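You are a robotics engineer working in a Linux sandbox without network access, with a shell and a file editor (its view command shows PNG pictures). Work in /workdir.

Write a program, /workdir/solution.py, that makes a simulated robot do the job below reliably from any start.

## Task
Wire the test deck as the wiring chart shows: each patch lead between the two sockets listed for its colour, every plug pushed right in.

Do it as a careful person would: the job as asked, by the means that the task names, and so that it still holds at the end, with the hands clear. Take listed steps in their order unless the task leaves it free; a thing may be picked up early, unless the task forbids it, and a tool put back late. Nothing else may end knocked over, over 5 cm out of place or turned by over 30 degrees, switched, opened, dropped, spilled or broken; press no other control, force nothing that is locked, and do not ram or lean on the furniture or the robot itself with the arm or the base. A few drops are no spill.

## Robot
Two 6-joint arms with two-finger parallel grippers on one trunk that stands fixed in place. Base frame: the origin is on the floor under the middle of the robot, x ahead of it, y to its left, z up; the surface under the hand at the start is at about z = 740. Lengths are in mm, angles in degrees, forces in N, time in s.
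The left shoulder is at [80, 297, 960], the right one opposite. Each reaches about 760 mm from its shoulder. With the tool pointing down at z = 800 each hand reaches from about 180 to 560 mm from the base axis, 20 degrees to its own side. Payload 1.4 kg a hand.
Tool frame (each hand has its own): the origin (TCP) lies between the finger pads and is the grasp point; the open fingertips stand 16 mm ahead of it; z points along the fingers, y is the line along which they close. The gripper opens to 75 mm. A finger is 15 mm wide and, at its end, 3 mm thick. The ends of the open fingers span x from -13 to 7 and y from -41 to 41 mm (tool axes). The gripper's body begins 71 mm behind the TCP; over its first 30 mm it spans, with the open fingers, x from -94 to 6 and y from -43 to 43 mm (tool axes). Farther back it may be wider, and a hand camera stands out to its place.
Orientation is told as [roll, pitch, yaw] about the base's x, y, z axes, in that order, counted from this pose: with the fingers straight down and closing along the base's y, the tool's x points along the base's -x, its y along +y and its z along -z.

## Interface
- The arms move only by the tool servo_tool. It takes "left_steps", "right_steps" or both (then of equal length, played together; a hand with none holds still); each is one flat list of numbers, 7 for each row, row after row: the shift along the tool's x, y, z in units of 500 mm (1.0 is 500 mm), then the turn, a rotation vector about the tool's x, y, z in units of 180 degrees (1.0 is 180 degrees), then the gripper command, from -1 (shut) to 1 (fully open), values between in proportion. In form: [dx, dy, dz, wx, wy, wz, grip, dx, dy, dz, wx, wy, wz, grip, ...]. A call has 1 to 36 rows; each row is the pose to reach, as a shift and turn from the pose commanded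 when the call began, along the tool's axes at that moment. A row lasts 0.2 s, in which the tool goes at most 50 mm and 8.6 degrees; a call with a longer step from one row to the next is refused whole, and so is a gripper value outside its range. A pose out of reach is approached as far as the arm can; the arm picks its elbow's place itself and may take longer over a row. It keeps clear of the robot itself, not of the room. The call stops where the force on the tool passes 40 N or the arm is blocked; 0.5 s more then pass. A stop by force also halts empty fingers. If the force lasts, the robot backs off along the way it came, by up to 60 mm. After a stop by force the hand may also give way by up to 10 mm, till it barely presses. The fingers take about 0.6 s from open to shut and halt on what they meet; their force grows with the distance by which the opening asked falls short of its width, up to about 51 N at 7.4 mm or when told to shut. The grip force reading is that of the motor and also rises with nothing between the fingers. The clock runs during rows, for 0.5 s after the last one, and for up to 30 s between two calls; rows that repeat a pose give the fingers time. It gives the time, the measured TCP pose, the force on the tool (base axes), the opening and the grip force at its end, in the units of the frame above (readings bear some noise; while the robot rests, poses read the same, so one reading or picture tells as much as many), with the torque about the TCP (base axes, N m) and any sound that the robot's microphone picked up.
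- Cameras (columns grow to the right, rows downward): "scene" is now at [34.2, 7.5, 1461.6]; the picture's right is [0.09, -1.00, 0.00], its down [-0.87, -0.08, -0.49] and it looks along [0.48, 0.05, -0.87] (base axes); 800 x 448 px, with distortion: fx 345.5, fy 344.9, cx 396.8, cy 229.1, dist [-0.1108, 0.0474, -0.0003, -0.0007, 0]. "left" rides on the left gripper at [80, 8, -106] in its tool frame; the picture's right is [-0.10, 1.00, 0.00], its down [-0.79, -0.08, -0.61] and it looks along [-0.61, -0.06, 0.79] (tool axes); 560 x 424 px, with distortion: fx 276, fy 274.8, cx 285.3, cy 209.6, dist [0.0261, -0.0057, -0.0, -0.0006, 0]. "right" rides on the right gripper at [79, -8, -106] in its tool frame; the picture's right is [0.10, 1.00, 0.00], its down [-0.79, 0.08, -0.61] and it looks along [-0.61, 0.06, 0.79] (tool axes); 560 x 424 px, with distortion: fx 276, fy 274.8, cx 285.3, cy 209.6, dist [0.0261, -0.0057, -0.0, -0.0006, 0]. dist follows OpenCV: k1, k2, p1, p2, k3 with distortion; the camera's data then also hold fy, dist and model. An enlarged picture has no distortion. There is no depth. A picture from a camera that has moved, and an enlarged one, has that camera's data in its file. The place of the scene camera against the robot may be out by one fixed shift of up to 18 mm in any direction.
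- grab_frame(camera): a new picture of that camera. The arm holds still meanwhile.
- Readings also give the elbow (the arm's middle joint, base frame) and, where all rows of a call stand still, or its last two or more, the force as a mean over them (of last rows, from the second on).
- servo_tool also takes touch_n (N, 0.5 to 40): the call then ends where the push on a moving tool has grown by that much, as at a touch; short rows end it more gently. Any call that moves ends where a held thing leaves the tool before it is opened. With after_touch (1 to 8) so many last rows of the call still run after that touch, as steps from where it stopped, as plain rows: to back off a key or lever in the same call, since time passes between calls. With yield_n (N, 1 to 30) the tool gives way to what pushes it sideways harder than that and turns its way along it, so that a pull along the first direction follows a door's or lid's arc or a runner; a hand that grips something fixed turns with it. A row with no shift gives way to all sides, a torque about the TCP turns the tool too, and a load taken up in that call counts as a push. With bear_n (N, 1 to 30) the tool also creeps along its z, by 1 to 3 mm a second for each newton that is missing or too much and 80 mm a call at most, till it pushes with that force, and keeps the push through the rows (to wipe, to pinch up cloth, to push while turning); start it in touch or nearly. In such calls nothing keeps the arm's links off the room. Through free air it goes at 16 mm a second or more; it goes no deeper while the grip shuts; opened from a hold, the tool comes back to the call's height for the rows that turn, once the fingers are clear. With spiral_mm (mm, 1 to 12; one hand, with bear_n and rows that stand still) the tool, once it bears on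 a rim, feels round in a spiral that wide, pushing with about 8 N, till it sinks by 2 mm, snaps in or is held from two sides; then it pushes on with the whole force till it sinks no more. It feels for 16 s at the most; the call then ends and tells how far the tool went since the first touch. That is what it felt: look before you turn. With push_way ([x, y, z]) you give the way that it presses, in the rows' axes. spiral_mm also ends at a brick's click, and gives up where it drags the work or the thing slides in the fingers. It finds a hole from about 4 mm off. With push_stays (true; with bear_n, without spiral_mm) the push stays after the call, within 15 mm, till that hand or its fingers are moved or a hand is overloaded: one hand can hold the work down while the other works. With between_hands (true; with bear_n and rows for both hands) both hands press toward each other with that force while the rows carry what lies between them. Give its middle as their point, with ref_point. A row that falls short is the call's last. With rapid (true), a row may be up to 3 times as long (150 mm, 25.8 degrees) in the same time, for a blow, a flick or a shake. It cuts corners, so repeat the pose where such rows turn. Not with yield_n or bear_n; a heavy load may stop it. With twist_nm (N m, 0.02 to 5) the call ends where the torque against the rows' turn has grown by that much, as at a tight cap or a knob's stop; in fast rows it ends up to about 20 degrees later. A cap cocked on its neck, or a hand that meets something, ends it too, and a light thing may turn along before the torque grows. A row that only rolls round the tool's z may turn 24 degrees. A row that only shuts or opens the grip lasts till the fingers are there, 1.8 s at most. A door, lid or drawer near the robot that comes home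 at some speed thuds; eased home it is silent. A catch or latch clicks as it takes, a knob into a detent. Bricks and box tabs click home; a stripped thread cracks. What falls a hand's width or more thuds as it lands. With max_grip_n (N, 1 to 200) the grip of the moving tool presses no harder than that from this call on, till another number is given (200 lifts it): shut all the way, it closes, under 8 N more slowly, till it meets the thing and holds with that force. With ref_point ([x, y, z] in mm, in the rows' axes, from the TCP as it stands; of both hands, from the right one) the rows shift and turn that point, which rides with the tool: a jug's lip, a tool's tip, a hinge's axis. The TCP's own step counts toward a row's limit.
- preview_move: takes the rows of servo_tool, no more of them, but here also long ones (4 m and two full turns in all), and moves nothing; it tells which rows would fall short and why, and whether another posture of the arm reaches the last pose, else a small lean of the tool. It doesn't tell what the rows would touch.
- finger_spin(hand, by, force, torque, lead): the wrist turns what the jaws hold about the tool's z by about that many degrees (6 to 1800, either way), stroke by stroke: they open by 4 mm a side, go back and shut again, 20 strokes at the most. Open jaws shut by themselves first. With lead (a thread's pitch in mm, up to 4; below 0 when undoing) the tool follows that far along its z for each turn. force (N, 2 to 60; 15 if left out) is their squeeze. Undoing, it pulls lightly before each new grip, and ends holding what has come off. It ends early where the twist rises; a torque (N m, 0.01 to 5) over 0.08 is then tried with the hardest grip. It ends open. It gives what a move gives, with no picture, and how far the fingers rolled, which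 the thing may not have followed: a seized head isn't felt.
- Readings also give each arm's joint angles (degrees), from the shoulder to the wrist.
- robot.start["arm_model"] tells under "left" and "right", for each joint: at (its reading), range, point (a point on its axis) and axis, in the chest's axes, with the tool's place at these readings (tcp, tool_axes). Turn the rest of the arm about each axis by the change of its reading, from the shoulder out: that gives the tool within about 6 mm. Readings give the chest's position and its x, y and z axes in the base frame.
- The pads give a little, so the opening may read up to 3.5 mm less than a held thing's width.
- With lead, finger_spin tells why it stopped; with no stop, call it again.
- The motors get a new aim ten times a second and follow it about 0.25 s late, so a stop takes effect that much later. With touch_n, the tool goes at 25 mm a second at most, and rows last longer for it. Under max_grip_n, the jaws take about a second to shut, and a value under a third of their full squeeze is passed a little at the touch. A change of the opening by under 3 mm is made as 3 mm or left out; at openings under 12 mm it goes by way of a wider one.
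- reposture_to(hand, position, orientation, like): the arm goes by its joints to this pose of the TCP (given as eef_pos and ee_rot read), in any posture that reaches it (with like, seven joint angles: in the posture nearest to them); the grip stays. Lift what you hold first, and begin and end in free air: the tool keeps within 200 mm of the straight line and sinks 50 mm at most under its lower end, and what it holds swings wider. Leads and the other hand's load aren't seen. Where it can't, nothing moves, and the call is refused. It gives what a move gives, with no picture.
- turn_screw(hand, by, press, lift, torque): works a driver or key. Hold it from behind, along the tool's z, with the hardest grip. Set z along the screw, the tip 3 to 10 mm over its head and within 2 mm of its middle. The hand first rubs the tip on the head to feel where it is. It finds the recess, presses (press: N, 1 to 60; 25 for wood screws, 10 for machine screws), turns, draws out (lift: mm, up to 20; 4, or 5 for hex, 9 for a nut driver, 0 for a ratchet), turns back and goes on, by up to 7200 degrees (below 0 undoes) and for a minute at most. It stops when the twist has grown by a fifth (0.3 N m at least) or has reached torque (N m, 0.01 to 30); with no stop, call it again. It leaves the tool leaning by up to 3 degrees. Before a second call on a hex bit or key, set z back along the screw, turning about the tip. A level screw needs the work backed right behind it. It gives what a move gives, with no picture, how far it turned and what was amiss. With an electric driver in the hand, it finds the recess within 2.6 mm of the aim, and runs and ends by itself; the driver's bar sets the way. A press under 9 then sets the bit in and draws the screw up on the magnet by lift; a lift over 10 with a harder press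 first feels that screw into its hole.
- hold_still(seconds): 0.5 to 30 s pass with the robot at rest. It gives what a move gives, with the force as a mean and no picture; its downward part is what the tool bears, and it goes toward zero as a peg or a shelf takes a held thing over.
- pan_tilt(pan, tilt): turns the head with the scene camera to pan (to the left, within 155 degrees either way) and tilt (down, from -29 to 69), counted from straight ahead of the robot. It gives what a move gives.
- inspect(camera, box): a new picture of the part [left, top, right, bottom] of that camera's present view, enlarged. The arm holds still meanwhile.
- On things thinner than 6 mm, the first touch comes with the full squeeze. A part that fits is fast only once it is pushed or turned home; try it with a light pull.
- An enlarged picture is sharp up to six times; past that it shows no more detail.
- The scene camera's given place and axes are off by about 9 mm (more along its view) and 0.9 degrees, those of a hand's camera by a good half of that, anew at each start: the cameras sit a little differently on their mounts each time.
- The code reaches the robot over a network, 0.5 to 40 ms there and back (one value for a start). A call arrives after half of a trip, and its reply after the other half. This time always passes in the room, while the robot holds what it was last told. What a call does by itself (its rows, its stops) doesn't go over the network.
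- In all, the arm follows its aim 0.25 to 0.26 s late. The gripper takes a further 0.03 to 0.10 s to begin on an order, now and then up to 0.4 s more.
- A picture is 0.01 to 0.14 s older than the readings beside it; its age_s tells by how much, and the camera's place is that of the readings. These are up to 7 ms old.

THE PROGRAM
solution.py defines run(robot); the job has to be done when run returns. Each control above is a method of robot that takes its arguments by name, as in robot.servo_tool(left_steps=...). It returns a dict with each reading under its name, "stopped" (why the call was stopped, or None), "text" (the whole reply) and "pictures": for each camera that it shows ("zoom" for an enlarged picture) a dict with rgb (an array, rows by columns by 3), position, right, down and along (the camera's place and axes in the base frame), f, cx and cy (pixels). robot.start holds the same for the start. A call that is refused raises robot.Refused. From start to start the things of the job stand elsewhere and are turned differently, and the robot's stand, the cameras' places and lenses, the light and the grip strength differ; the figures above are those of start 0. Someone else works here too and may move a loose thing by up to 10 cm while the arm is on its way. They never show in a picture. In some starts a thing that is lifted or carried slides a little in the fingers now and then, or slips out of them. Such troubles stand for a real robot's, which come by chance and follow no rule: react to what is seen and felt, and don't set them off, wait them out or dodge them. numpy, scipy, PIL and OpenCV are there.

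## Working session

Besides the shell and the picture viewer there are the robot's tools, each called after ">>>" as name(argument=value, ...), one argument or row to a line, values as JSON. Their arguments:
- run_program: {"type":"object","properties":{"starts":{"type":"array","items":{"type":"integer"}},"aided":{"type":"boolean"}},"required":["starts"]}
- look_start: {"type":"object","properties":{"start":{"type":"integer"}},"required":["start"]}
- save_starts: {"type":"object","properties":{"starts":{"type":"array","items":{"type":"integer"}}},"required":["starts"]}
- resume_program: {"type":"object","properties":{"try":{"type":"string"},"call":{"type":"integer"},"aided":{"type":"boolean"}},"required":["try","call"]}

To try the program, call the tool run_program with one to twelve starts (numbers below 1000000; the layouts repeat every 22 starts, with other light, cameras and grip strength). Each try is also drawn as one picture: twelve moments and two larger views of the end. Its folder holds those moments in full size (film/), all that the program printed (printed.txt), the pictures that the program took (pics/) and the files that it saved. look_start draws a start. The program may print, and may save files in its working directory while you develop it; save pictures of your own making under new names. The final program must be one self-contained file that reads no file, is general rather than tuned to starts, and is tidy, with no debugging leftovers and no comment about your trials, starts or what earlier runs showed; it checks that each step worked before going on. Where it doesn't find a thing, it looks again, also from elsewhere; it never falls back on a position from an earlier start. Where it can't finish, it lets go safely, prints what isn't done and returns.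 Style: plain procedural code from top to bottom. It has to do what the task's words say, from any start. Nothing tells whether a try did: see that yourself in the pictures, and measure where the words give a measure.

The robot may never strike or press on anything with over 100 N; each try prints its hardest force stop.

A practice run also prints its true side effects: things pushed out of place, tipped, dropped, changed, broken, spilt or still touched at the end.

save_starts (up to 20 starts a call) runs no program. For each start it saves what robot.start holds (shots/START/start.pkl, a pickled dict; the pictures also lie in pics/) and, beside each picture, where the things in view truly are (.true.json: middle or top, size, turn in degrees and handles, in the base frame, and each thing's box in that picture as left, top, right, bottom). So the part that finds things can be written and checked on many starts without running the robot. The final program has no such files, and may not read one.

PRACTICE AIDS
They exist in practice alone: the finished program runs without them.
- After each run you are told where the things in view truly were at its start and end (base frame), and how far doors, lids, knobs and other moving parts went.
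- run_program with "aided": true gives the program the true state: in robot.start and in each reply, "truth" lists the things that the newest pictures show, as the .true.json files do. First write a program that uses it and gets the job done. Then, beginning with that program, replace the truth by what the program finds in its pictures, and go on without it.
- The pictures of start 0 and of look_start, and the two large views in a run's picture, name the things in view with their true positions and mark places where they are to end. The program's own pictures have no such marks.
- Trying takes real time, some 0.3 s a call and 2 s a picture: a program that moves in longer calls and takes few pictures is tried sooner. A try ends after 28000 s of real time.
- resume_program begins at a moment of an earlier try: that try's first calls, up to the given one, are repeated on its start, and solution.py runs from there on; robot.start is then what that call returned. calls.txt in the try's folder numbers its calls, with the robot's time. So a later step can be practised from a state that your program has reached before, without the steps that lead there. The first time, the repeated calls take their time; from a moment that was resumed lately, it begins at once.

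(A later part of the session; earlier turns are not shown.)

>>> run_program(
  starts=[88,89,92,73,74,80,81,84,86,87,90,78],
  aided=true,
)

```text
start 88: the program ran to its end; ended at 1859 s after 1173 calls; force stops 0; side effects: none; picture: runs/038_start88/film.png
truly, at the start (base frame, mm): blue patch lead middle [514.0, 423.0, 743.0]; blue banana plug middle [436.0, 484.0, 746.0], turned -113.0 degrees; blue banana plug middle [416.0, 436.0, 746.0], turned -113.0 degrees; red patch lead middle [368.0, 391.0, 743.0]; red banana plug middle [273.0, 423.0, 746.0], turned -94.0 degrees; red banana plug middle [270.0, 371.0, 746.0], turned -94.0 degrees; white patch lead middle [366.0, -228.0, 743.0]; white banana plug middle [303.0, -151.0, 746.0], turned -126.0 degrees; white banana plug middle [273.0, -193.0, 746.0], turned -126.0 degrees; yellow patch lead middle [429.0, -280.0, 744.0]; yellow banana plug middle [345.0, -230.0, 746.0], turned -105.0 degrees; yellow banana plug middle [327.0, -282.0, 746.0], turned -104.0 degrees; purple patch lead middle [625.0, 510.0, 743.0]; purple banana plug middle [527.0, 523.0, 746.0], turned -82.0 degrees; purple banana plug middle [534.0, 471.0, 746.0], turned -82.0 degrees; black patch lead middle [693.0, 356.0, 743.0]
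truly, at the end (base frame, mm): blue patch lead middle [435.0, -79.0, 808.0]; blue banana plug middle [375.0, -39.0, 781.0], turned -110.0 degrees; blue banana plug middle [475.0, -39.0, 781.0], turned -59.0 degrees; red patch lead middle [425.0, 239.0, 803.0]; red banana plug middle [475.0, 225.0, 781.0], turned -133.0 degrees; red banana plug middle [375.0, 181.0, 781.0], turned -50.0 degrees; white patch lead middle [422.0, 206.0, 805.0]; white banana plug middle [375.0, 225.0, 781.0], turned 0.0 degrees; white banana plug middle [475.0, 181.0, 781.0], turned -163.0 degrees; yellow patch lead middle [458.0, 74.0, 802.0]; yellow banana plug middle [475.0, 93.0, 781.0], turned 87.0 degrees; yellow banana plug middle [375.0, 49.0, 781.0], turned -54.0 degrees; purple patch lead middle [518.0, 73.0, 837.0]; purple banana plug middle [475.0, 5.0, 781.0], turned -81.0 degrees; purple banana plug middle [475.0, 137.0, 781.0], turned -26.0 degrees; black patch lead middle [404.0, 308.0, 809.0]
Setback with the purple lead: a move was stopped.
Setback with the white lead: the left hand was held up.

start 89: the program ran to its end; ended at 1845 s after 1117 calls; force stops 1, the hardest at 40 N; side effects: none; picture: runs/038_start89/film.png
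truly, at the start (base frame, mm): blue patch lead middle [386.0, 398.0, 743.0]; blue banana plug middle [289.0, 420.0, 746.0], turned -87.0 degrees; blue banana plug middle [291.0, 368.0, 746.0], turned -88.0 degrees; red patch lead middle [472.0, 240.0, 743.0]; red banana plug middle [396.0, 297.0, 746.0], turned -120.0 degrees; red banana plug middle [370.0, 252.0, 746.0], turned -120.0 degrees; white patch lead middle [398.0, -226.0, 743.0]; white banana plug middle [305.0, -193.0, 746.0], turned -94.0 degrees; white banana plug middle [301.0, -245.0, 746.0], turned -94.0 degrees; yellow patch lead middle [528.0, -390.0, 743.0]; yellow banana plug middle [440.0, -344.0, 746.0], turned -103.0 degrees; yellow banana plug middle [429.0, -394.0, 746.0], turned -103.0 degrees; purple patch lead middle [516.0, 386.0, 744.0]; purple banana plug middle [418.0, 392.0, 746.0], turned -80.0 degrees; purple banana plug middle [427.0, 341.0, 746.0], turned -80.0 degrees; black patch lead middle [607.0, 364.0, 743.0]
truly, at the end (base frame, mm): blue patch lead middle [446.0, -174.0, 793.0]; blue banana plug middle [375.0, -139.0, 781.0], turned -113.0 degrees; blue banana plug middle [475.0, -139.0, 781.0], turned -68.0 degrees; red patch lead middle [432.0, 97.0, 803.0]; red banana plug middle [375.0, 81.0, 781.0], turned -54.0 degrees; red banana plug middle [475.0, 125.0, 781.0], turned -18.0 degrees; white patch lead middle [436.0, 143.0, 801.0]; white banana plug middle [375.0, 125.0, 781.0], turned -24.0 degrees; white banana plug middle [475.0, 81.0, 781.0], turned 89.0 degrees; yellow patch lead middle [436.0, -64.0, 824.0]; yellow banana plug middle [375.0, -51.0, 781.0], turned -122.0 degrees; yellow banana plug middle [475.0, -7.0, 781.0], turned 0.0 degrees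; purple patch lead middle [466.0, -46.0, 806.0]; purple banana plug middle [475.0, -95.0, 781.0], turned -152.0 degrees; purple banana plug middle [475.0, 37.0, 781.0], turned 75.0 degrees; black patch lead middle [432.0, 197.0, 790.0]
Setback with the orange lead: its plug isn't between the fingers.
Setback with the orange lead: its plug isn't between the fingers.

start 92: the program ran to its end; ended at 2747 s after 1681 calls; force stops 0; side effects: none; picture: runs/038_start92/film.png
truly, at the start (base frame, mm): blue patch lead middle [523.0, 492.0, 743.0]; blue banana plug middle [427.0, 469.0, 746.0], turned -61.0 degrees; blue banana plug middle [451.0, 423.0, 746.0], turned -61.0 degrees; red patch lead middle [458.0, 313.0, 743.0]; red banana plug middle [371.0, 360.0, 746.0], turned -104.0 degrees; red banana plug middle [359.0, 310.0, 746.0], turned -104.0 degrees; white patch lead middle [469.0, -248.0, 743.0]; white banana plug middle [402.0, -174.0, 746.0], turned -123.0 degrees; white banana plug middle [374.0, -217.0, 746.0], turned -123.0 degrees; yellow patch lead middle [372.0, -286.0, 743.0]; yellow banana plug middle [276.0, -261.0, 746.0], turned -90.0 degrees; yellow banana plug middle [276.0, -313.0, 746.0], turned -90.0 degrees; purple patch lead middle [634.0, 402.0, 743.0]; purple banana plug middle [552.0, 459.0, 746.0], turned -110.0 degrees; purple banana plug middle [535.0, 411.0, 746.0], turned -110.0 degrees; black patch lead middle [670.0, 353.0, 744.0]
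truly, at the end (base frame, mm): blue patch lead middle [436.0, -127.0, 805.0]; blue banana plug middle [375.0, -89.0, 781.0], turned -113.0 degrees; blue banana plug middle [475.0, -89.0, 781.0], turned -50.0 degrees; red patch lead middle [434.0, 182.0, 805.0]; red banana plug middle [375.0, 131.0, 781.0], turned -53.0 degrees; red banana plug middle [475.0, 175.0, 781.0], turned 78.0 degrees; white patch lead middle [414.0, 127.0, 809.0]; white banana plug middle [475.0, 131.0, 781.0], turned -129.0 degrees; white banana plug middle [375.0, 175.0, 781.0], turned -125.0 degrees; yellow patch lead middle [438.0, -3.0, 818.0]; yellow banana plug middle [375.0, -1.0, 781.0], turned -109.0 degrees; yellow banana plug middle [475.0, 43.0, 781.0], turned 55.0 degrees; purple patch lead middle [444.0, 24.0, 807.0]; purple banana plug middle [475.0, -45.0, 781.0], turned 159.0 degrees; purple banana plug middle [475.0, 87.0, 781.0], turned -21.0 degrees; black patch lead middle [432.0, 254.0, 792.0]
Setback with the orange lead: something is in the left hand's way.
Setback with the orange lead: something is in the left hand's way.
Setback with the orange lead: something is in the left hand's way.

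start 73: the program ran to its end; ended at 1941 s after 1177 calls; force stops 0; side effects: none; picture: runs/038_start73/film.png
truly, at the start (base frame, mm): blue patch lead middle [423.0, 264.0, 743.0]; blue banana plug middle [342.0, 322.0, 746.0], turned -110.0 degrees; blue banana plug middle [324.0, 273.0, 746.0], turned -111.0 degrees; red patch lead middle [386.0, 139.0, 743.0]; red banana plug middle [313.0, 185.0, 746.0], turned -125.0 degrees; red banana plug middle [283.0, 142.0, 746.0], turned -125.0 degrees; white patch lead middle [466.0, -385.0, 743.0]; white banana plug middle [379.0, -337.0, 746.0], turned -103.0 degrees; white banana plug middle [367.0, -387.0, 746.0], turned -104.0 degrees; yellow patch lead middle [393.0, -489.0, 743.0]; yellow banana plug middle [306.0, -441.0, 746.0], turned -104.0 degrees; yellow banana plug middle [294.0, -492.0, 746.0], turned -104.0 degrees; purple patch lead middle [626.0, 296.0, 743.0]; purple banana plug middle [548.0, 358.0, 746.0], turned -113.0 degrees; purple banana plug middle [527.0, 311.0, 746.0], turned -113.0 degrees; black patch lead middle [607.0, 186.0, 743.0]
truly, at the end (base frame, mm): blue patch lead middle [436.0, -276.0, 805.0]; blue banana plug middle [375.0, -239.0, 781.0], turned -110.0 degrees; blue banana plug middle [475.0, -239.0, 781.0], turned -52.0 degrees; red patch lead middle [471.0, -26.0, 805.0]; red banana plug middle [475.0, 25.0, 781.0], turned -139.0 degrees; red banana plug middle [375.0, -19.0, 781.0], turned -53.0 degrees; white patch lead middle [426.0, -17.0, 814.0]; white banana plug middle [375.0, 25.0, 781.0], turned -114.0 degrees; white banana plug middle [475.0, -19.0, 781.0], turned -14.0 degrees; yellow patch lead middle [446.0, -167.0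, 810.0]; yellow banana plug middle [475.0, -107.0, 782.0], turned 26.0 degrees; yellow banana plug middle [375.0, -151.0, 781.0], turned -113.0 degrees; purple patch lead middle [452.0, -156.0, 803.0]; purple banana plug middle [475.0, -195.0, 781.0], turned -152.0 degrees; purple banana plug middle [475.0, -63.0, 781.0], turned -50.0 degrees; black patch lead middle [417.0, 116.0, 796.0]
Setback with the green lead: its plug isn't between the fingers.

start 74: the program ran to its end; ended at 1828 s after 1126 calls; force stops 0; side effects: none; picture: runs/038_start74/film.png
truly, at the start (base frame, mm): blue patch lead middle [502.0, 398.0, 743.0]; blue banana plug middle [411.0, 359.0, 746.0], turned -52.0 degrees; blue banana plug middle [443.0, 318.0, 746.0], turned -52.0 degrees; red patch lead middle [364.0, 190.0, 743.0]; red banana plug middle [269.0, 220.0, 746.0], turned -93.0 degrees; red banana plug middle [267.0, 168.0, 746.0], turned -93.0 degrees; white patch lead middle [386.0, -325.0, 743.0]; white banana plug middle [302.0, -272.0, 746.0], turned -108.0 degrees; white banana plug middle [287.0, -322.0, 746.0], turned -107.0 degrees; yellow patch lead middle [467.0, -371.0, 744.0]; yellow banana plug middle [368.0, -371.0, 746.0], turned -72.0 degrees; yellow banana plug middle [381.0, -423.0, 746.0], turned -76.0 degrees; purple patch lead middle [621.0, 338.0, 743.0]; purple banana plug middle [522.0, 348.0, 746.0], turned -81.0 degrees; purple banana plug middle [530.0, 297.0, 746.0], turned -81.0 degrees; black patch lead middle [602.0, 195.0, 743.0]
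truly, at the end (base frame, mm): blue patch lead middle [443.0, -226.0, 805.0]; blue banana plug middle [375.0, -189.0, 781.0], turned -121.0 degrees; blue banana plug middle [475.0, -189.0, 781.0], turned -71.0 degrees; red patch lead middle [441.0, 74.0, 805.0]; red banana plug middle [475.0, 75.0, 781.0], turned 129.0 degrees; red banana plug middle [375.0, 31.0, 781.0], turned -50.0 degrees; white patch lead middle [458.0, 50.0, 813.0]; white banana plug middle [375.0, 75.0, 781.0], turned -29.0 degrees; white banana plug middle [475.0, 31.0, 781.0], turned 138.0 degrees; yellow patch lead middle [431.0, -122.0, 823.0]; yellow banana plug middle [375.0, -101.0, 781.0], turned -120.0 degrees; yellow banana plug middle [475.0, -57.0, 781.0], turned -14.0 degrees; purple patch lead middle [458.0, -105.0, 803.0]; purple banana plug middle [475.0, -145.0, 781.0], turned -148.0 degrees; purple banana plug middle [475.0, -13.0, 781.0], turned -41.0 degrees; black patch lead middle [430.0, 152.0, 787.0]

start 80: the program ran to its end; ended at 1972 s after 1155 calls; force stops 0; side effects: none; picture: runs/038_start80/film.png
truly, at the start (base frame, mm): blue patch lead middle [404.0, 392.0, 743.0]; blue banana plug middle [305.0, 398.0, 746.0], turned -79.0 degrees; blue banana plug middle [315.0, 348.0, 746.0], turned -79.0 degrees; red patch lead middle [534.0, 345.0, 743.0]; red banana plug middle [437.0, 325.0, 746.0], turned -63.0 degrees; red banana plug middle [460.0, 279.0, 746.0], turned -65.0 degrees; white patch lead middle [484.0, -265.0, 743.0]; white banana plug middle [403.0, -244.0, 746.0], turned -99.0 degrees; white banana plug middle [394.0, -295.0, 746.0], turned -99.0 degrees; yellow patch lead middle [375.0, -336.0, 743.0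]; yellow banana plug middle [275.0, -330.0, 746.0], turned -76.0 degrees; yellow banana plug middle [287.0, -380.0, 746.0], turned -76.0 degrees; purple patch lead middle [658.0, 399.0, 743.0]; purple banana plug middle [565.0, 432.0, 746.0], turned -93.0 degrees; purple banana plug middle [560.0, 365.0, 746.0], turned -84.0 degrees; black patch lead middle [626.0, 275.0, 743.0]
truly, at the end (base frame, mm): blue patch lead middle [440.0, -177.0, 806.0]; blue banana plug middle [375.0, -139.0, 781.0], turned -114.0 degrees; blue banana plug middle [475.0, -139.0, 781.0], turned -66.0 degrees; red patch lead middle [413.0, 145.0, 806.0]; red banana plug middle [375.0, 81.0, 781.0], turned -44.0 degrees; red banana plug middle [475.0, 125.0, 781.0], turned 57.0 degrees; white patch lead middle [430.0, 130.0, 825.0]; white banana plug middle [475.0, 81.0, 781.0], turned 162.0 degrees; white banana plug middle [375.0, 125.0, 781.0], turned -61.0 degrees; yellow patch lead middle [436.0, -39.0, 806.0]; yellow banana plug middle [475.0, -7.0, 781.0], turned -148.0 degrees; yellow banana plug middle [375.0, -51.0, 781.0], turned -116.0 degrees; purple patch lead middle [457.0, -48.0, 796.0]; purple banana plug middle [475.0, -95.0, 781.0], turned -151.0 degrees; purple banana plug middle [475.0, 37.0, 781.0], turned -37.0 degrees; black patch lead middle [433.0, 183.0, 804.0]

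start 81: the program ran to its end; ended at 1776 s after 1101 calls; force stops 0; side effects: none; picture: runs/038_start81/film.png
truly, at the start (base frame, mm): blue patch lead middle [334.0, 343.0, 743.0]; blue banana plug middle [240.0, 375.0, 746.0], turned -94.0 degrees; blue banana plug middle [237.0, 324.0, 746.0], turned -94.0 degrees; red patch lead middle [350.0, 216.0, 743.0]; red banana plug middle [264.0, 265.0, 746.0], turned -104.0 degrees; red banana plug middle [251.0, 215.0, 746.0], turned -104.0 degrees; white patch lead middle [430.0, -316.0, 742.0]; white banana plug middle [360.0, -310.0, 746.0], turned -81.0 degrees; white banana plug middle [368.0, -361.0, 746.0], turned -81.0 degrees; yellow patch lead middle [375.0, -444.0, 743.0]; yellow banana plug middle [286.0, -399.0, 746.0], turned -102.0 degrees; yellow banana plug middle [275.0, -450.0, 746.0], turned -102.0 degrees; purple patch lead middle [678.0, 280.0, 743.0]; purple banana plug middle [607.0, 349.0, 746.0], turned -119.0 degrees; purple banana plug middle [581.0, 304.0, 746.0], turned -119.0 degrees; black patch lead middle [570.0, 185.0, 743.0]
truly, at the end (base frame, mm): blue patch lead middle [400.0, -223.0, 796.0]; blue banana plug middle [325.0, -189.0, 781.0], turned -128.0 degrees; blue banana plug middle [425.0, -189.0, 781.0], turned -79.0 degrees; red patch lead middle [400.0, 86.0, 798.0]; red banana plug middle [425.0, 75.0, 781.0], turned -38.0 degrees; red banana plug middle [325.0, 31.0, 781.0], turned -52.0 degrees; white patch lead middle [364.0, 74.0, 809.0]; white banana plug middle [425.0, 31.0, 781.0], turned -170.0 degrees; white banana plug middle [325.0, 75.0, 781.0], turned 17.0 degrees; yellow patch lead middle [377.0, -112.0, 814.0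]; yellow banana plug middle [325.0, -101.0, 781.0], turned -120.0 degrees; yellow banana plug middle [425.0, -57.0, 781.0], turned 22.0 degrees; purple patch lead middle [397.0, -105.0, 804.0]; purple banana plug middle [425.0, -145.0, 781.0], turned -175.0 degrees; purple banana plug middle [425.0, -13.0, 781.0], turned -75.0 degrees; black patch lead middle [368.0, 162.0, 807.0]
Setback with the white lead: something is in the left hand's way.
Setback with the white lead: its plug isn't between the fingers.

start 84: the program ran to its end; ended at 2058 s after 1254 calls; force stops 1, the hardest at 40 N; side effects: none; picture: runs/038_start84/film.png
truly, at the start (base frame, mm): blue patch lead middle [407.0, 448.0, 743.0]; blue banana plug middle [310.0, 466.0, 746.0], turned -86.0 degrees; blue banana plug middle [314.0, 414.0, 746.0], turned -86.0 degrees; red patch lead middle [476.0, 320.0, 743.0]; red banana plug middle [377.0, 330.0, 746.0], turned -80.0 degrees; red banana plug middle [386.0, 278.0, 746.0], turned -80.0 degrees; white patch lead middle [372.0, -236.0, 743.0]; white banana plug middle [302.0, -166.0, 746.0], turned -120.0 degrees; white banana plug middle [276.0, -211.0, 746.0], turned -120.0 degrees; yellow patch lead middle [518.0, -343.0, 743.0]; yellow banana plug middle [440.0, -282.0, 746.0], turned -113.0 degrees; yellow banana plug middle [420.0, -330.0, 746.0], turned -113.0 degrees; purple patch lead middle [739.0, 369.0, 743.0]; purple banana plug middle [645.0, 336.0, 746.0], turned -86.0 degrees; black patch lead middle [656.0, 340.0, 743.0]; black banana plug middle [573.0, 379.0, 746.0], turned -87.0 degrees
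truly, at the end (base frame, mm): blue patch lead middle [440.0, -125.0, 804.0]; blue banana plug middle [375.0, -89.0, 781.0], turned -104.0 degrees; blue banana plug middle [475.0, -89.0, 781.0], turned -70.0 degrees; red patch lead middle [429.0, 178.0, 806.0]; red banana plug middle [375.0, 131.0, 781.0], turned -43.0 degrees; red banana plug middle [475.0, 175.0, 781.0], turned 85.0 degrees; white patch lead middle [435.0, 195.0, 811.0]; white banana plug middle [375.0, 175.0, 781.0], turned -24.0 degrees; white banana plug middle [475.0, 131.0, 781.0], turned 89.0 degrees; yellow patch lead middle [439.0, -6.0, 820.0]; yellow banana plug middle [375.0, -1.0, 781.0], turned -115.0 degrees; yellow banana plug middle [475.0, 43.0, 782.0], turned 27.0 degrees; purple patch lead middle [504.0, 22.0, 792.0]; purple banana plug middle [475.0, 87.0, 781.0], turned 62.0 degrees; purple banana plug middle [475.0, -45.0, 781.0], turned -99.0 degrees; black patch lead middle [450.0, 245.0, 812.0]
Setback with the white lead: a move was stopped.

start 86: the program ran to its end; ended at 1868 s after 1120 calls; force stops 0; side effects: none; picture: runs/038_start86/film.png
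truly, at the start (base frame, mm): blue patch lead middle [457.0, 419.0, 743.0]; blue banana plug middle [359.0, 402.0, 746.0], turned -65.0 degrees; blue banana plug middle [381.0, 355.0, 746.0], turned -65.0 degrees; red patch lead middle [419.0, 223.0, 743.0]; red banana plug middle [334.0, 224.0, 746.0], turned -95.0 degrees; red banana plug middle [330.0, 172.0, 746.0], turned -95.0 degrees; white patch lead middle [427.0, -278.0, 743.0]; white banana plug middle [346.0, -220.0, 746.0], turned -111.0 degrees; white banana plug middle [328.0, -269.0, 746.0], turned -111.0 degrees; yellow patch lead middle [525.0, -344.0, 743.0]; yellow banana plug middle [435.0, -332.0, 746.0], turned -57.0 degrees; yellow banana plug middle [463.0, -374.0, 746.0], turned -58.0 degrees; purple patch lead middle [725.0, 419.0, 743.0]; purple banana plug middle [628.0, 444.0, 746.0], turned -89.0 degrees; purple banana plug middle [629.0, 392.0, 746.0], turned -89.0 degrees; black patch lead middle [689.0, 316.0, 743.0]
truly, at the end (base frame, mm): blue patch lead middle [496.0, -170.0, 800.0]; blue banana plug middle [425.0, -139.0, 781.0], turned -111.0 degrees; blue banana plug middle [525.0, -139.0, 781.0], turned -48.0 degrees; red patch lead middle [467.0, 136.0, 799.0]; red banana plug middle [425.0, 81.0, 781.0], turned -47.0 degrees; red banana plug middle [525.0, 125.0, 781.0], turned -8.0 degrees; white patch lead middle [503.0, 137.0, 824.0]; white banana plug middle [425.0, 125.0, 781.0], turned -61.0 degrees; white banana plug middle [525.0, 81.0, 781.0], turned 103.0 degrees; yellow patch lead middle [516.0, -17.0, 806.0]; yellow banana plug middle [425.0, -51.0, 781.0], turned -105.0 degrees; yellow banana plug middle [525.0, -7.0, 781.0], turned -92.0 degrees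; purple patch lead middle [527.0, -17.0, 802.0]; purple banana plug middle [525.0, 37.0, 781.0], turned 61.0 degrees; purple banana plug middle [525.0, -95.0, 781.0], turned -13.0 degrees; black patch lead middle [489.0, 194.0, 796.0]

start 87: the program ran to its end; ended at 3009 s after 2059 calls; force stops 0; side effects: pc white lead b on the floor; picture: runs/038_start87/film.png
truly, at the start (base frame, mm): blue patch lead middle [479.0, 336.0, 743.0]; blue banana plug middle [401.0, 398.0, 746.0], turned -113.0 degrees; blue banana plug middle [380.0, 350.0, 746.0], turned -113.0 degrees; red patch lead middle [410.0, 248.0, 743.0]; red banana plug middle [324.0, 286.0, 746.0], turned -107.0 degrees; red banana plug middle [309.0, 237.0, 746.0], turned -107.0 degrees; white patch lead middle [384.0, -281.0, 743.0]; white banana plug middle [301.0, -226.0, 746.0], turned -108.0 degrees; white banana plug middle [285.0, -275.0, 746.0], turned -108.0 degrees; yellow patch lead middle [495.0, -328.0, 743.0]; yellow banana plug middle [425.0, -253.0, 746.0], turned -103.0 degrees; yellow banana plug middle [413.0, -303.0, 746.0], turned -103.0 degrees; purple patch lead middle [708.0, 377.0, 743.0]; purple banana plug middle [618.0, 419.0, 746.0], turned -100.0 degrees; purple banana plug middle [609.0, 368.0, 746.0], turned -100.0 degrees; black patch lead middle [612.0, 327.0, 743.0]
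truly, at the end (base frame, mm): blue patch lead middle [429.0, -170.0, 800.0]; blue banana plug middle [475.0, -139.0, 781.0], turned 97.0 degrees; blue banana plug middle [375.0, -139.0, 781.0], turned 90.0 degrees; red patch lead middle [436.0, 128.0, 799.0]; red banana plug middle [375.0, 81.0, 782.0], turned -41.0 degrees; red banana plug middle [475.0, 125.0, 781.0], turned 86.0 degrees; white patch lead middle [184.0, 78.0, 60.0]; yellow patch lead middle [420.0, -25.0, 799.0]; yellow banana plug middle [475.0, -7.0, 781.0], turned -130.0 degrees; yellow banana plug middle [375.0, -51.0, 781.0], turned -130.0 degrees; purple patch lead middle [460.0, -52.0, 807.0]; purple banana plug middle [475.0, -95.0, 781.0], turned -151.0 degrees; purple banana plug middle [475.0, 37.0, 781.0], turned -8.0 degrees; black patch lead middle [440.0, 207.0, 801.0]; black banana plug middle [475.0, 169.0, 781.0], turned -68.0 degrees; black banana plug middle [375.0, 169.0, 781.0], turned -45.0 degrees
Setback with the white lead: a move was stopped.
Setback with the white lead: its plug isn't between the fingers.
Setback with the white lead: its plug isn't between the fingers.
Setback with the white lead: its plug isn't between the fingers.
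Setback with the white lead: its plug isn't between the fingers.
Setback with the white lead: its plug isn't between the fingers.
Setback with the white lead: its plug isn't between the fingers.
Setback with the yellow lead: a move was stopped.
Setback with the white lead: its plug isn't between the fingers.
Setback with the white lead: its plug isn't between the fingers.
Setback with the white lead: its plug isn't between the fingers.
Setback with the white lead: its plug isn't between the fingers.
Setback with the white lead: its plug isn't between the fingers.
Setback with the white lead: its plug isn't between the fingers.
Setback with the white lead: its plug isn't between the fingers.
Setback with the white lead: its plug isn't between the fingers.
Setback with the white lead: its plug isn't between the fingers.
Setback with the white lead: its plug isn't between the fingers.
Setback with the white lead: its plug isn't between the fingers.
Setback with the white lead: it wasn't where it had been seen.
Setback with the white lead: a move was stopped.
Setback with the white lead: its plug isn't between the fingers.
Setback with the white lead: its plug isn't between the fingers.
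Setback with the white lead: its plug isn't between the fingers.
Not done: the white lead isn't in socket 10.
Not done: the white lead isn't in socket 3.

start 90: the program ran to its end; ended at 2167 s after 1348 calls; force stops 0; side effects: none; picture: runs/038_start90/film.png
truly, at the start (base frame, mm): blue patch lead middle [411.0, 486.0, 743.0]; blue banana plug middle [309.0, 492.0, 746.0], turned -72.0 degrees; blue banana plug middle [325.0, 443.0, 746.0], turned -72.0 degrees; red patch lead middle [329.0, 374.0, 743.0]; red banana plug middle [230.0, 366.0, 746.0], turned -70.0 degrees; red banana plug middle [248.0, 317.0, 746.0], turned -70.0 degrees; white patch lead middle [401.0, -233.0, 743.0]; white banana plug middle [325.0, -196.0, 746.0], turned -121.0 degrees; white banana plug middle [298.0, -240.0, 746.0], turned -121.0 degrees; yellow patch lead middle [480.0, -287.0, 743.0]; yellow banana plug middle [386.0, -252.0, 746.0], turned -93.0 degrees; yellow banana plug middle [383.0, -304.0, 746.0], turned -93.0 degrees; purple patch lead middle [650.0, 416.0, 743.0]; purple banana plug middle [562.0, 463.0, 746.0], turned -103.0 degrees; purple banana plug middle [550.0, 412.0, 746.0], turned -103.0 degrees; black patch lead middle [583.0, 291.0, 743.0]
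truly, at the end (base frame, mm): blue patch lead middle [387.0, -133.0, 805.0]; blue banana plug middle [325.0, -89.0, 781.0], turned -108.0 degrees; blue banana plug middle [425.0, -89.0, 781.0], turned -60.0 degrees; red patch lead middle [370.0, 144.0, 798.0]; red banana plug middle [425.0, 175.0, 781.0], turned 68.0 degrees; red banana plug middle [325.0, 131.0, 781.0], turned 8.0 degrees; white patch lead middle [392.0, 128.0, 830.0]; white banana plug middle [325.0, 175.0, 781.0], turned 25.0 degrees; white banana plug middle [425.0, 131.0, 781.0], turned -154.0 degrees; yellow patch lead middle [392.0, -12.0, 815.0]; yellow banana plug middle [325.0, -1.0, 781.0], turned -112.0 degrees; yellow banana plug middle [425.0, 43.0, 781.0], turned 40.0 degrees; purple patch lead middle [431.0, 46.0, 797.0]; purple banana plug middle [425.0, -45.0, 781.0], turned 149.0 degrees; purple banana plug middle [425.0, 87.0, 781.0], turned 55.0 degrees; black patch lead middle [380.0, 239.0, 797.0]
Setback with the purple lead: its plug isn't between the fingers.
Setback with the red lead: a move was stopped.
Setback with the white lead: it wasn't where it had been seen.
Setback with the green lead: a move was stopped.
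Setback with the orange lead: a move was stopped.

start 78: the program ran to its end; ended at 1885 s after 1127 calls; force stops 0; side effects: none; picture: runs/038_start78/film.png
truly, at the start (base frame, mm): blue patch lead middle [482.0, 497.0, 750.0]; blue banana plug middle [389.0, 464.0, 746.0], turned -52.0 degrees; blue banana plug middle [420.0, 423.0, 746.0], turned -52.0 degrees; red patch lead middle [421.0, 404.0, 743.0]; red banana plug middle [323.0, 389.0, 746.0], turned -66.0 degrees; red banana plug middle [344.0, 341.0, 746.0], turned -66.0 degrees; white patch lead middle [477.0, -209.0, 743.0]; white banana plug middle [383.0, -178.0, 746.0], turned -93.0 degrees; white banana plug middle [380.0, -229.0, 746.0], turned -93.0 degrees; yellow patch lead middle [369.0, -291.0, 743.0]; yellow banana plug middle [292.0, -227.0, 746.0], turned -114.0 degrees; yellow banana plug middle [271.0, -274.0, 746.0], turned -114.0 degrees; purple patch lead middle [704.0, 388.0, 743.0]; purple banana plug middle [618.0, 438.0, 746.0], turned -105.0 degrees; purple banana plug middle [604.0, 388.0, 746.0], turned -105.0 degrees; black patch lead middle [639.0, 306.0, 743.0]
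truly, at the end (base frame, mm): blue patch lead middle [441.0, -125.0, 807.0]; blue banana plug middle [375.0, -89.0, 781.0], turned -143.0 degrees; blue banana plug middle [475.0, -89.0, 781.0], turned -66.0 degrees; red patch lead middle [422.0, 190.0, 807.0]; red banana plug middle [475.0, 175.0, 781.0], turned -127.0 degrees; red banana plug middle [375.0, 131.0, 781.0], turned -47.0 degrees; white patch lead middle [450.0, 190.0, 807.0]; white banana plug middle [375.0, 175.0, 781.0], turned -60.0 degrees; white banana plug middle [475.0, 131.0, 781.0], turned 122.0 degrees; yellow patch lead middle [441.0, -17.0, 818.0]; yellow banana plug middle [475.0, 43.0, 781.0], turned -177.0 degrees; yellow banana plug middle [375.0, -1.0, 781.0], turned -107.0 degrees; purple patch lead middle [470.0, 15.0, 810.0]; purple banana plug middle [475.0, -45.0, 781.0], turned 135.0 degrees; purple banana plug middle [475.0, 87.0, 781.0], turned -33.0 degrees; black patch lead middle [438.0, 261.0, 804.0]
Setback with the purple lead: the left hand can't reach [627. 371. 814.].
```

```bash
cd /workdir && cmp solution.py dev/sol_038.py && echo same; python3 dev/sm.py 038 -b | cut -c1-240 | grep -v "^whi.*XC.*isn't between" | head -110
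```

```text
same
== 038_start73 [448.3 -71.2  -0.20 1177 4076.37 missing [] steps 22
gre #762 r12r-15a25 c29(211,-357,w194) SB#771 its plug isn't between the fingers
yel #971 r0 c4(-153,-176,w206) |5,8,74 p2.9 |4,2,9 -60>....!(se1)
ora #1094 UNPLUG RG^^^^ |2,7,12 -30>...!
== 038_start74 [420.2 -37.9  0.78 1126 3865.97 missing [] steps 20
red #121 l12 c3(-136,160,w148) |5,6,86 p2.6 RG |-3,8,13 -60>.......(st2)^^ |-2,2,17 -10>.!
gre #787 r12r15a-25 c24(190,-363,w166) |-6,3,102 p2.7 RG |0,5,13 -30>. -30>.!
== 038_start78 [446.1 52.4  -0.84 1127 3876.72 missing [] steps 21
pur #74 l12r15 c20(183,321,w166) SB#85 the left hand can't reach [627. 371. 814.]
bla #342 l6 c2(116,230,w166) |2,6,97q37 p2.5 |-3,7,10 40>ff. 40>.!
== 038_start80 [433.9 18.9  1.05 1155 4224.86 missing [] steps 22
bla #485 l0 c0(92,239,w228) |2,6,93 p2.6 |-3,6,10 40>.......^^^^ |-3,2,10 -10>....!
ora #1062 UNPLUG RG^^^ |1,7,14 -30>f..!
== 038_start81 [385.5 -35.5  -0.21 1101 3735.30 missing [] steps 23
whi #504 l-6r-15 c26(-130,172,w170) SB#512 something is in the left hand's way
whi #522 l-6r-15 c62(-130,172,w170) SB#530 its plug isn't between the fingers
whi #540 UNPLUG RG^^^ |-0,5,14 40>......!
== 038_start84 [437. 64.1  0.00 1254 4231.72 missing [] steps 24
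pur #148 UNPLUG RG^^^ |0,4,11 70>ff..!
whi #526 l6 c2(-138,198,w164) |-7,5,125 p7.0 RG SB#555 a move was stopped
yel #972 r12 c3(-128,-173,w224) |5,10,86 p2.9 RG |5,4,27 p2.9 |5,4,27 p2.9 RG |-1,6,29 -20>...!(se1)
ora #1168 UNPLUG RG^^ |0,4,11 40>......!
== 038_start86 [480.4 8.6  0.06 1120 4072.78 missing [] steps 20
yel #856 r12 c3(-129,-161,w252) |-1,6,100 p3.1 |-1,7,29 -20>.(st16) -20>f.......(st2)^^^^^ |1,3,31 30>.!
ora #1030 UNPLUG RG^^^ |0,4,14 -30>..!
== 038_start87 [451.9 17.7  0.14 2059 7150.40 missing [3, 10] steps 45
pur #165 r0 c0(-93,-257,w166) |-7,12,5q34 p0.0 |5,3,82q36 p2.5 RG |-0,4,28 -20>ff.(st16) -20>..!
red #247 l0 c5(-84,267,w166) |2,4,91 p2.5 |-2,5,11 40>..!(se1)
whi #497 l12 c23(-130,-138,w196) |-1,11,102 p2.5 RG SB#528 a move was stopped
yel #797 r0 c0(-126,-194,w118) SB#807 a move was stopped
blu #1065 r0 c0(-128,-246,w164) |0,7,91 p2.5 |-1,7,11 -60>ff.(st16) -60>f.!
whi #1878 r-12XC c70(-210,-305,w144) SB#1880 it wasn't where it had been seen
whi #1914 l12bXC c71(81,534,w0) SB#1925 a move was stopped
== 038_start88 [428.6 101.9  0.75 1173 3884.70 missing [] steps 22
pur #74 l12 c3(115,357,w190) SB#86 a move was stopped
whi #503 l-12r15a-25 c41(44,220,w336) SB#515 the left hand was held up
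whi #551 UNPLUG RG^^^ |-1,4,13 40>.!
yel #828 l0 c0(-158,-7,w184) |4,9,83 p2.7 |4,4,10 -60>.(st10) -60>f.!
== 038_start89 [426.5 32.8  0.89 1117 3828.54 missing [] steps 22
bla #199 l6 c1(90,329,w210) |1,5,98 p3.0 |-2,11,11 40>ff. 40>!
ora #993 r12r0a-25 c38(-88,-196,w280) SB#1003 its plug isn't between the fingers
ora #1016 r12r0a-25 c74(-88,-196,w280) SB#1024 its plug isn't between the fingers
ora #1034 UNPLUG RG^^ |0,4,11 -30>..!
== 038_start90 [367.9 74.5  -0.07 1348 4581.68 missing [] steps 29
pur #147 UNPLUG RG^^^ |-0,5,12 70>.!
pur #182 r-6r15a-25 c69(-124,56,w164) SB#190 its plug isn't between the fingers
red #259 l-12 c3(-122,254,w200) SB#269 a move was stopped
red #327 UNPLUG RG^^^ |-1,4,12 40>.!
red #362 l-6r15a-25 c31(-119,153,w138) |1,11,82 p2.9 RG |-2,8,12 -60>.......(st2)^^^ |-1,5,14 -10>.!
whi #582 l12r0a-25 c38(-106,-63,w46) SB#586 it wasn't where it had been seen
gre #916 r12 c3(213,-376,w160) SB#926 a move was stopped
ora #1188 r0X c40(118,-315,w168) SB#1199 a move was stopped
ora #1288 l6r-15 c9(-85,220,w150) |-4,8,98 p3.2 |-0,11,9 60>ff. 60>f..!
== 038_start92 [427.9 68.2  -0.18 1681 5836.39 missing [] steps 33
whi #499 UNPLUG RG^^^ |-2,4,14 40>.!
whi #558 UNPLUG RG^^^ |-0,4,13 40>.!
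whi #617 UNPLUG RG^^^ |-2,7,-2 p3.0 |-2,8,9 40>.!
whi #690 UNPLUG RG^^^ |1,3,11 40>.!
whi #749 UNPLUG RG^^^ |0,4,12 40>ff.(st16) 40>.!
whi #819 UNPLUG RG^^^ |1,4,12 40>.!
gre #922 r0 c0(-148,-182,w182) |10,7,73 p2.6 RG |-2,11,20 -30>f.......^^^^^ |-2,3,18 20>....!
ora #1438 l12r-15 c24(-35,209,w134) SB#1446 something is in the left hand's way
ora #1457 l6r-15 c52(-35,209,w134) SB#1465 something is in the left hand's way
ora #1476 l12r-15 c84(-35,209,w134) SB#1484 something is in the left hand's way
ora #1494 UNPLUG RG^^^ |0,3,12 40>.!
ora #1592 UNPLUG RG^^^ |-1,4,12 40>...!
```

```bash
cd /workdir && python3 dev/sm.py 038_start87 | cut -c1-200 | head -24; grep -E "thud|stopped in" runs/038_start87/trace.txt | cut -c1-230; ls runs/038_start87 | grep -E "^f_.*white" | head -5
```

```text
== 038_start87 [451.9 17.7  0.14 2059 7150.40 missing [3, 10] steps 45
pur #74 l24X c63(188,352,w170)
pur #95 l0X c46(-130,266,w90)
pur #116 r0 c7(-164,-78,w276) |0,10,90 p2.9 |0,9,11 -70>.!
pur #165 r0 c0(-93,-257,w166) |-7,12,5q34 p0.0 |5,3,82q36 p2.5 RG |-0,4,28 -20>ff.(st16) -20>..!
red #247 l0 c5(-84,267,w166) |2,4,91 p2.5 |-2,5,11 40>..!(se1)
red #297 l0 c2(-148,208,w148) |6,5,77 p2.9 RG |-1,8,11 60>.!
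bla #366 l6 c1(109,264,w202) |1,6,98 p2.5 |-3,7,10 40>.!
bla #415 l0 c1(-105,256,w174) |2,6,90 p2.9 |-2,5,11 60>ff....!
whi #476 l0 c14(-165,-106,w88)
whi #497 l12 c23(-130,-138,w196) |-1,11,102 p2.5 RG SB#528 a move was stopped
whi #562 l0XC c41(-173,-25,w96) SB#570 its plug isn't between the fingers
whi #604 l0XC c41(-174,26,w96) SB#612 its plug isn't between the fingers
whi #646 l0XC c41(-174,47,w84) SB#654 its plug isn't between the fingers
whi #688 l0XC c44(-175,4,w96) SB#696 its plug isn't between the fingers
whi #730 l0XC c46(-173,67,w84) SB#738 its plug isn't between the fingers
whi #772 l0XC c51(-192,-30,w96) SB#780 its plug isn't between the fingers
yel #797 r0 c0(-126,-194,w118) SB#807 a move was stopped
yel #817 r12 c6(-116,-188,w110) |-0,6,97 p2.9 |-2,9,9 -30>.!
yel #866 r0r-15a-25 c21(-69,-228,w316) |-4,6,89 p2.9 |-4,11,19 -30>.!
blu #919 l0X c43(-19,380,w158)
blu #950 l0X c41(-126,252,w130)
blu #971 l6X c41(-134,216,w126)
blu #991 l6X c41(-131,230,w116)
#194 t295.6 r659 r n3 set_grip p[344.8 -91.8 929.9] e[ 62.    6.5 -18.1] F[ 1.6 -0.1 -0.9] op19.8 gf0   thud
#524 t863.3 r1943 r n19 turn_by_pin p[355.7  82.  904.5] e[ 25.3 -64.7  75.9] F[ 0.2  0.1 -0.4] op2.9 gf60  stopped in row 19 (left hand): the held thing left the tool; the commanded pose is now the measured one 
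#531 t874.2 r1962 l n3 set_grip p[333.9 127.2 929.4] e[-61.6   6.4  21. ] F[ 0.4  0.4 -0.3] op24.1 gf0   thud, thud, thud, thud
#807 t1210.2 r2912 r n6 rise p[ 328.2 -177.6  880.7] e[  0.3  -0.  -61.8] F[-0.7 -0.3 -2.1] op0.0 gf46  stopped in row 5 (right hand): the held thing left the tool; the commanded pose is now the measured one 
#1925 t2842.6 r6816 l n3 pick p[521.7 531.6 796.1] e[ -0.4 -10.6  -0.4] F[-0.4 -0.1 -0.6] op0.0 gf46  stopped in row 3 (left hand): the held thing left the tool; the commanded pose is now the measured one 
f_0475_white.jpg
f_0496_white.jpg
f_0537_white.jpg
f_0579_white.jpg
f_0621_white.jpg
```

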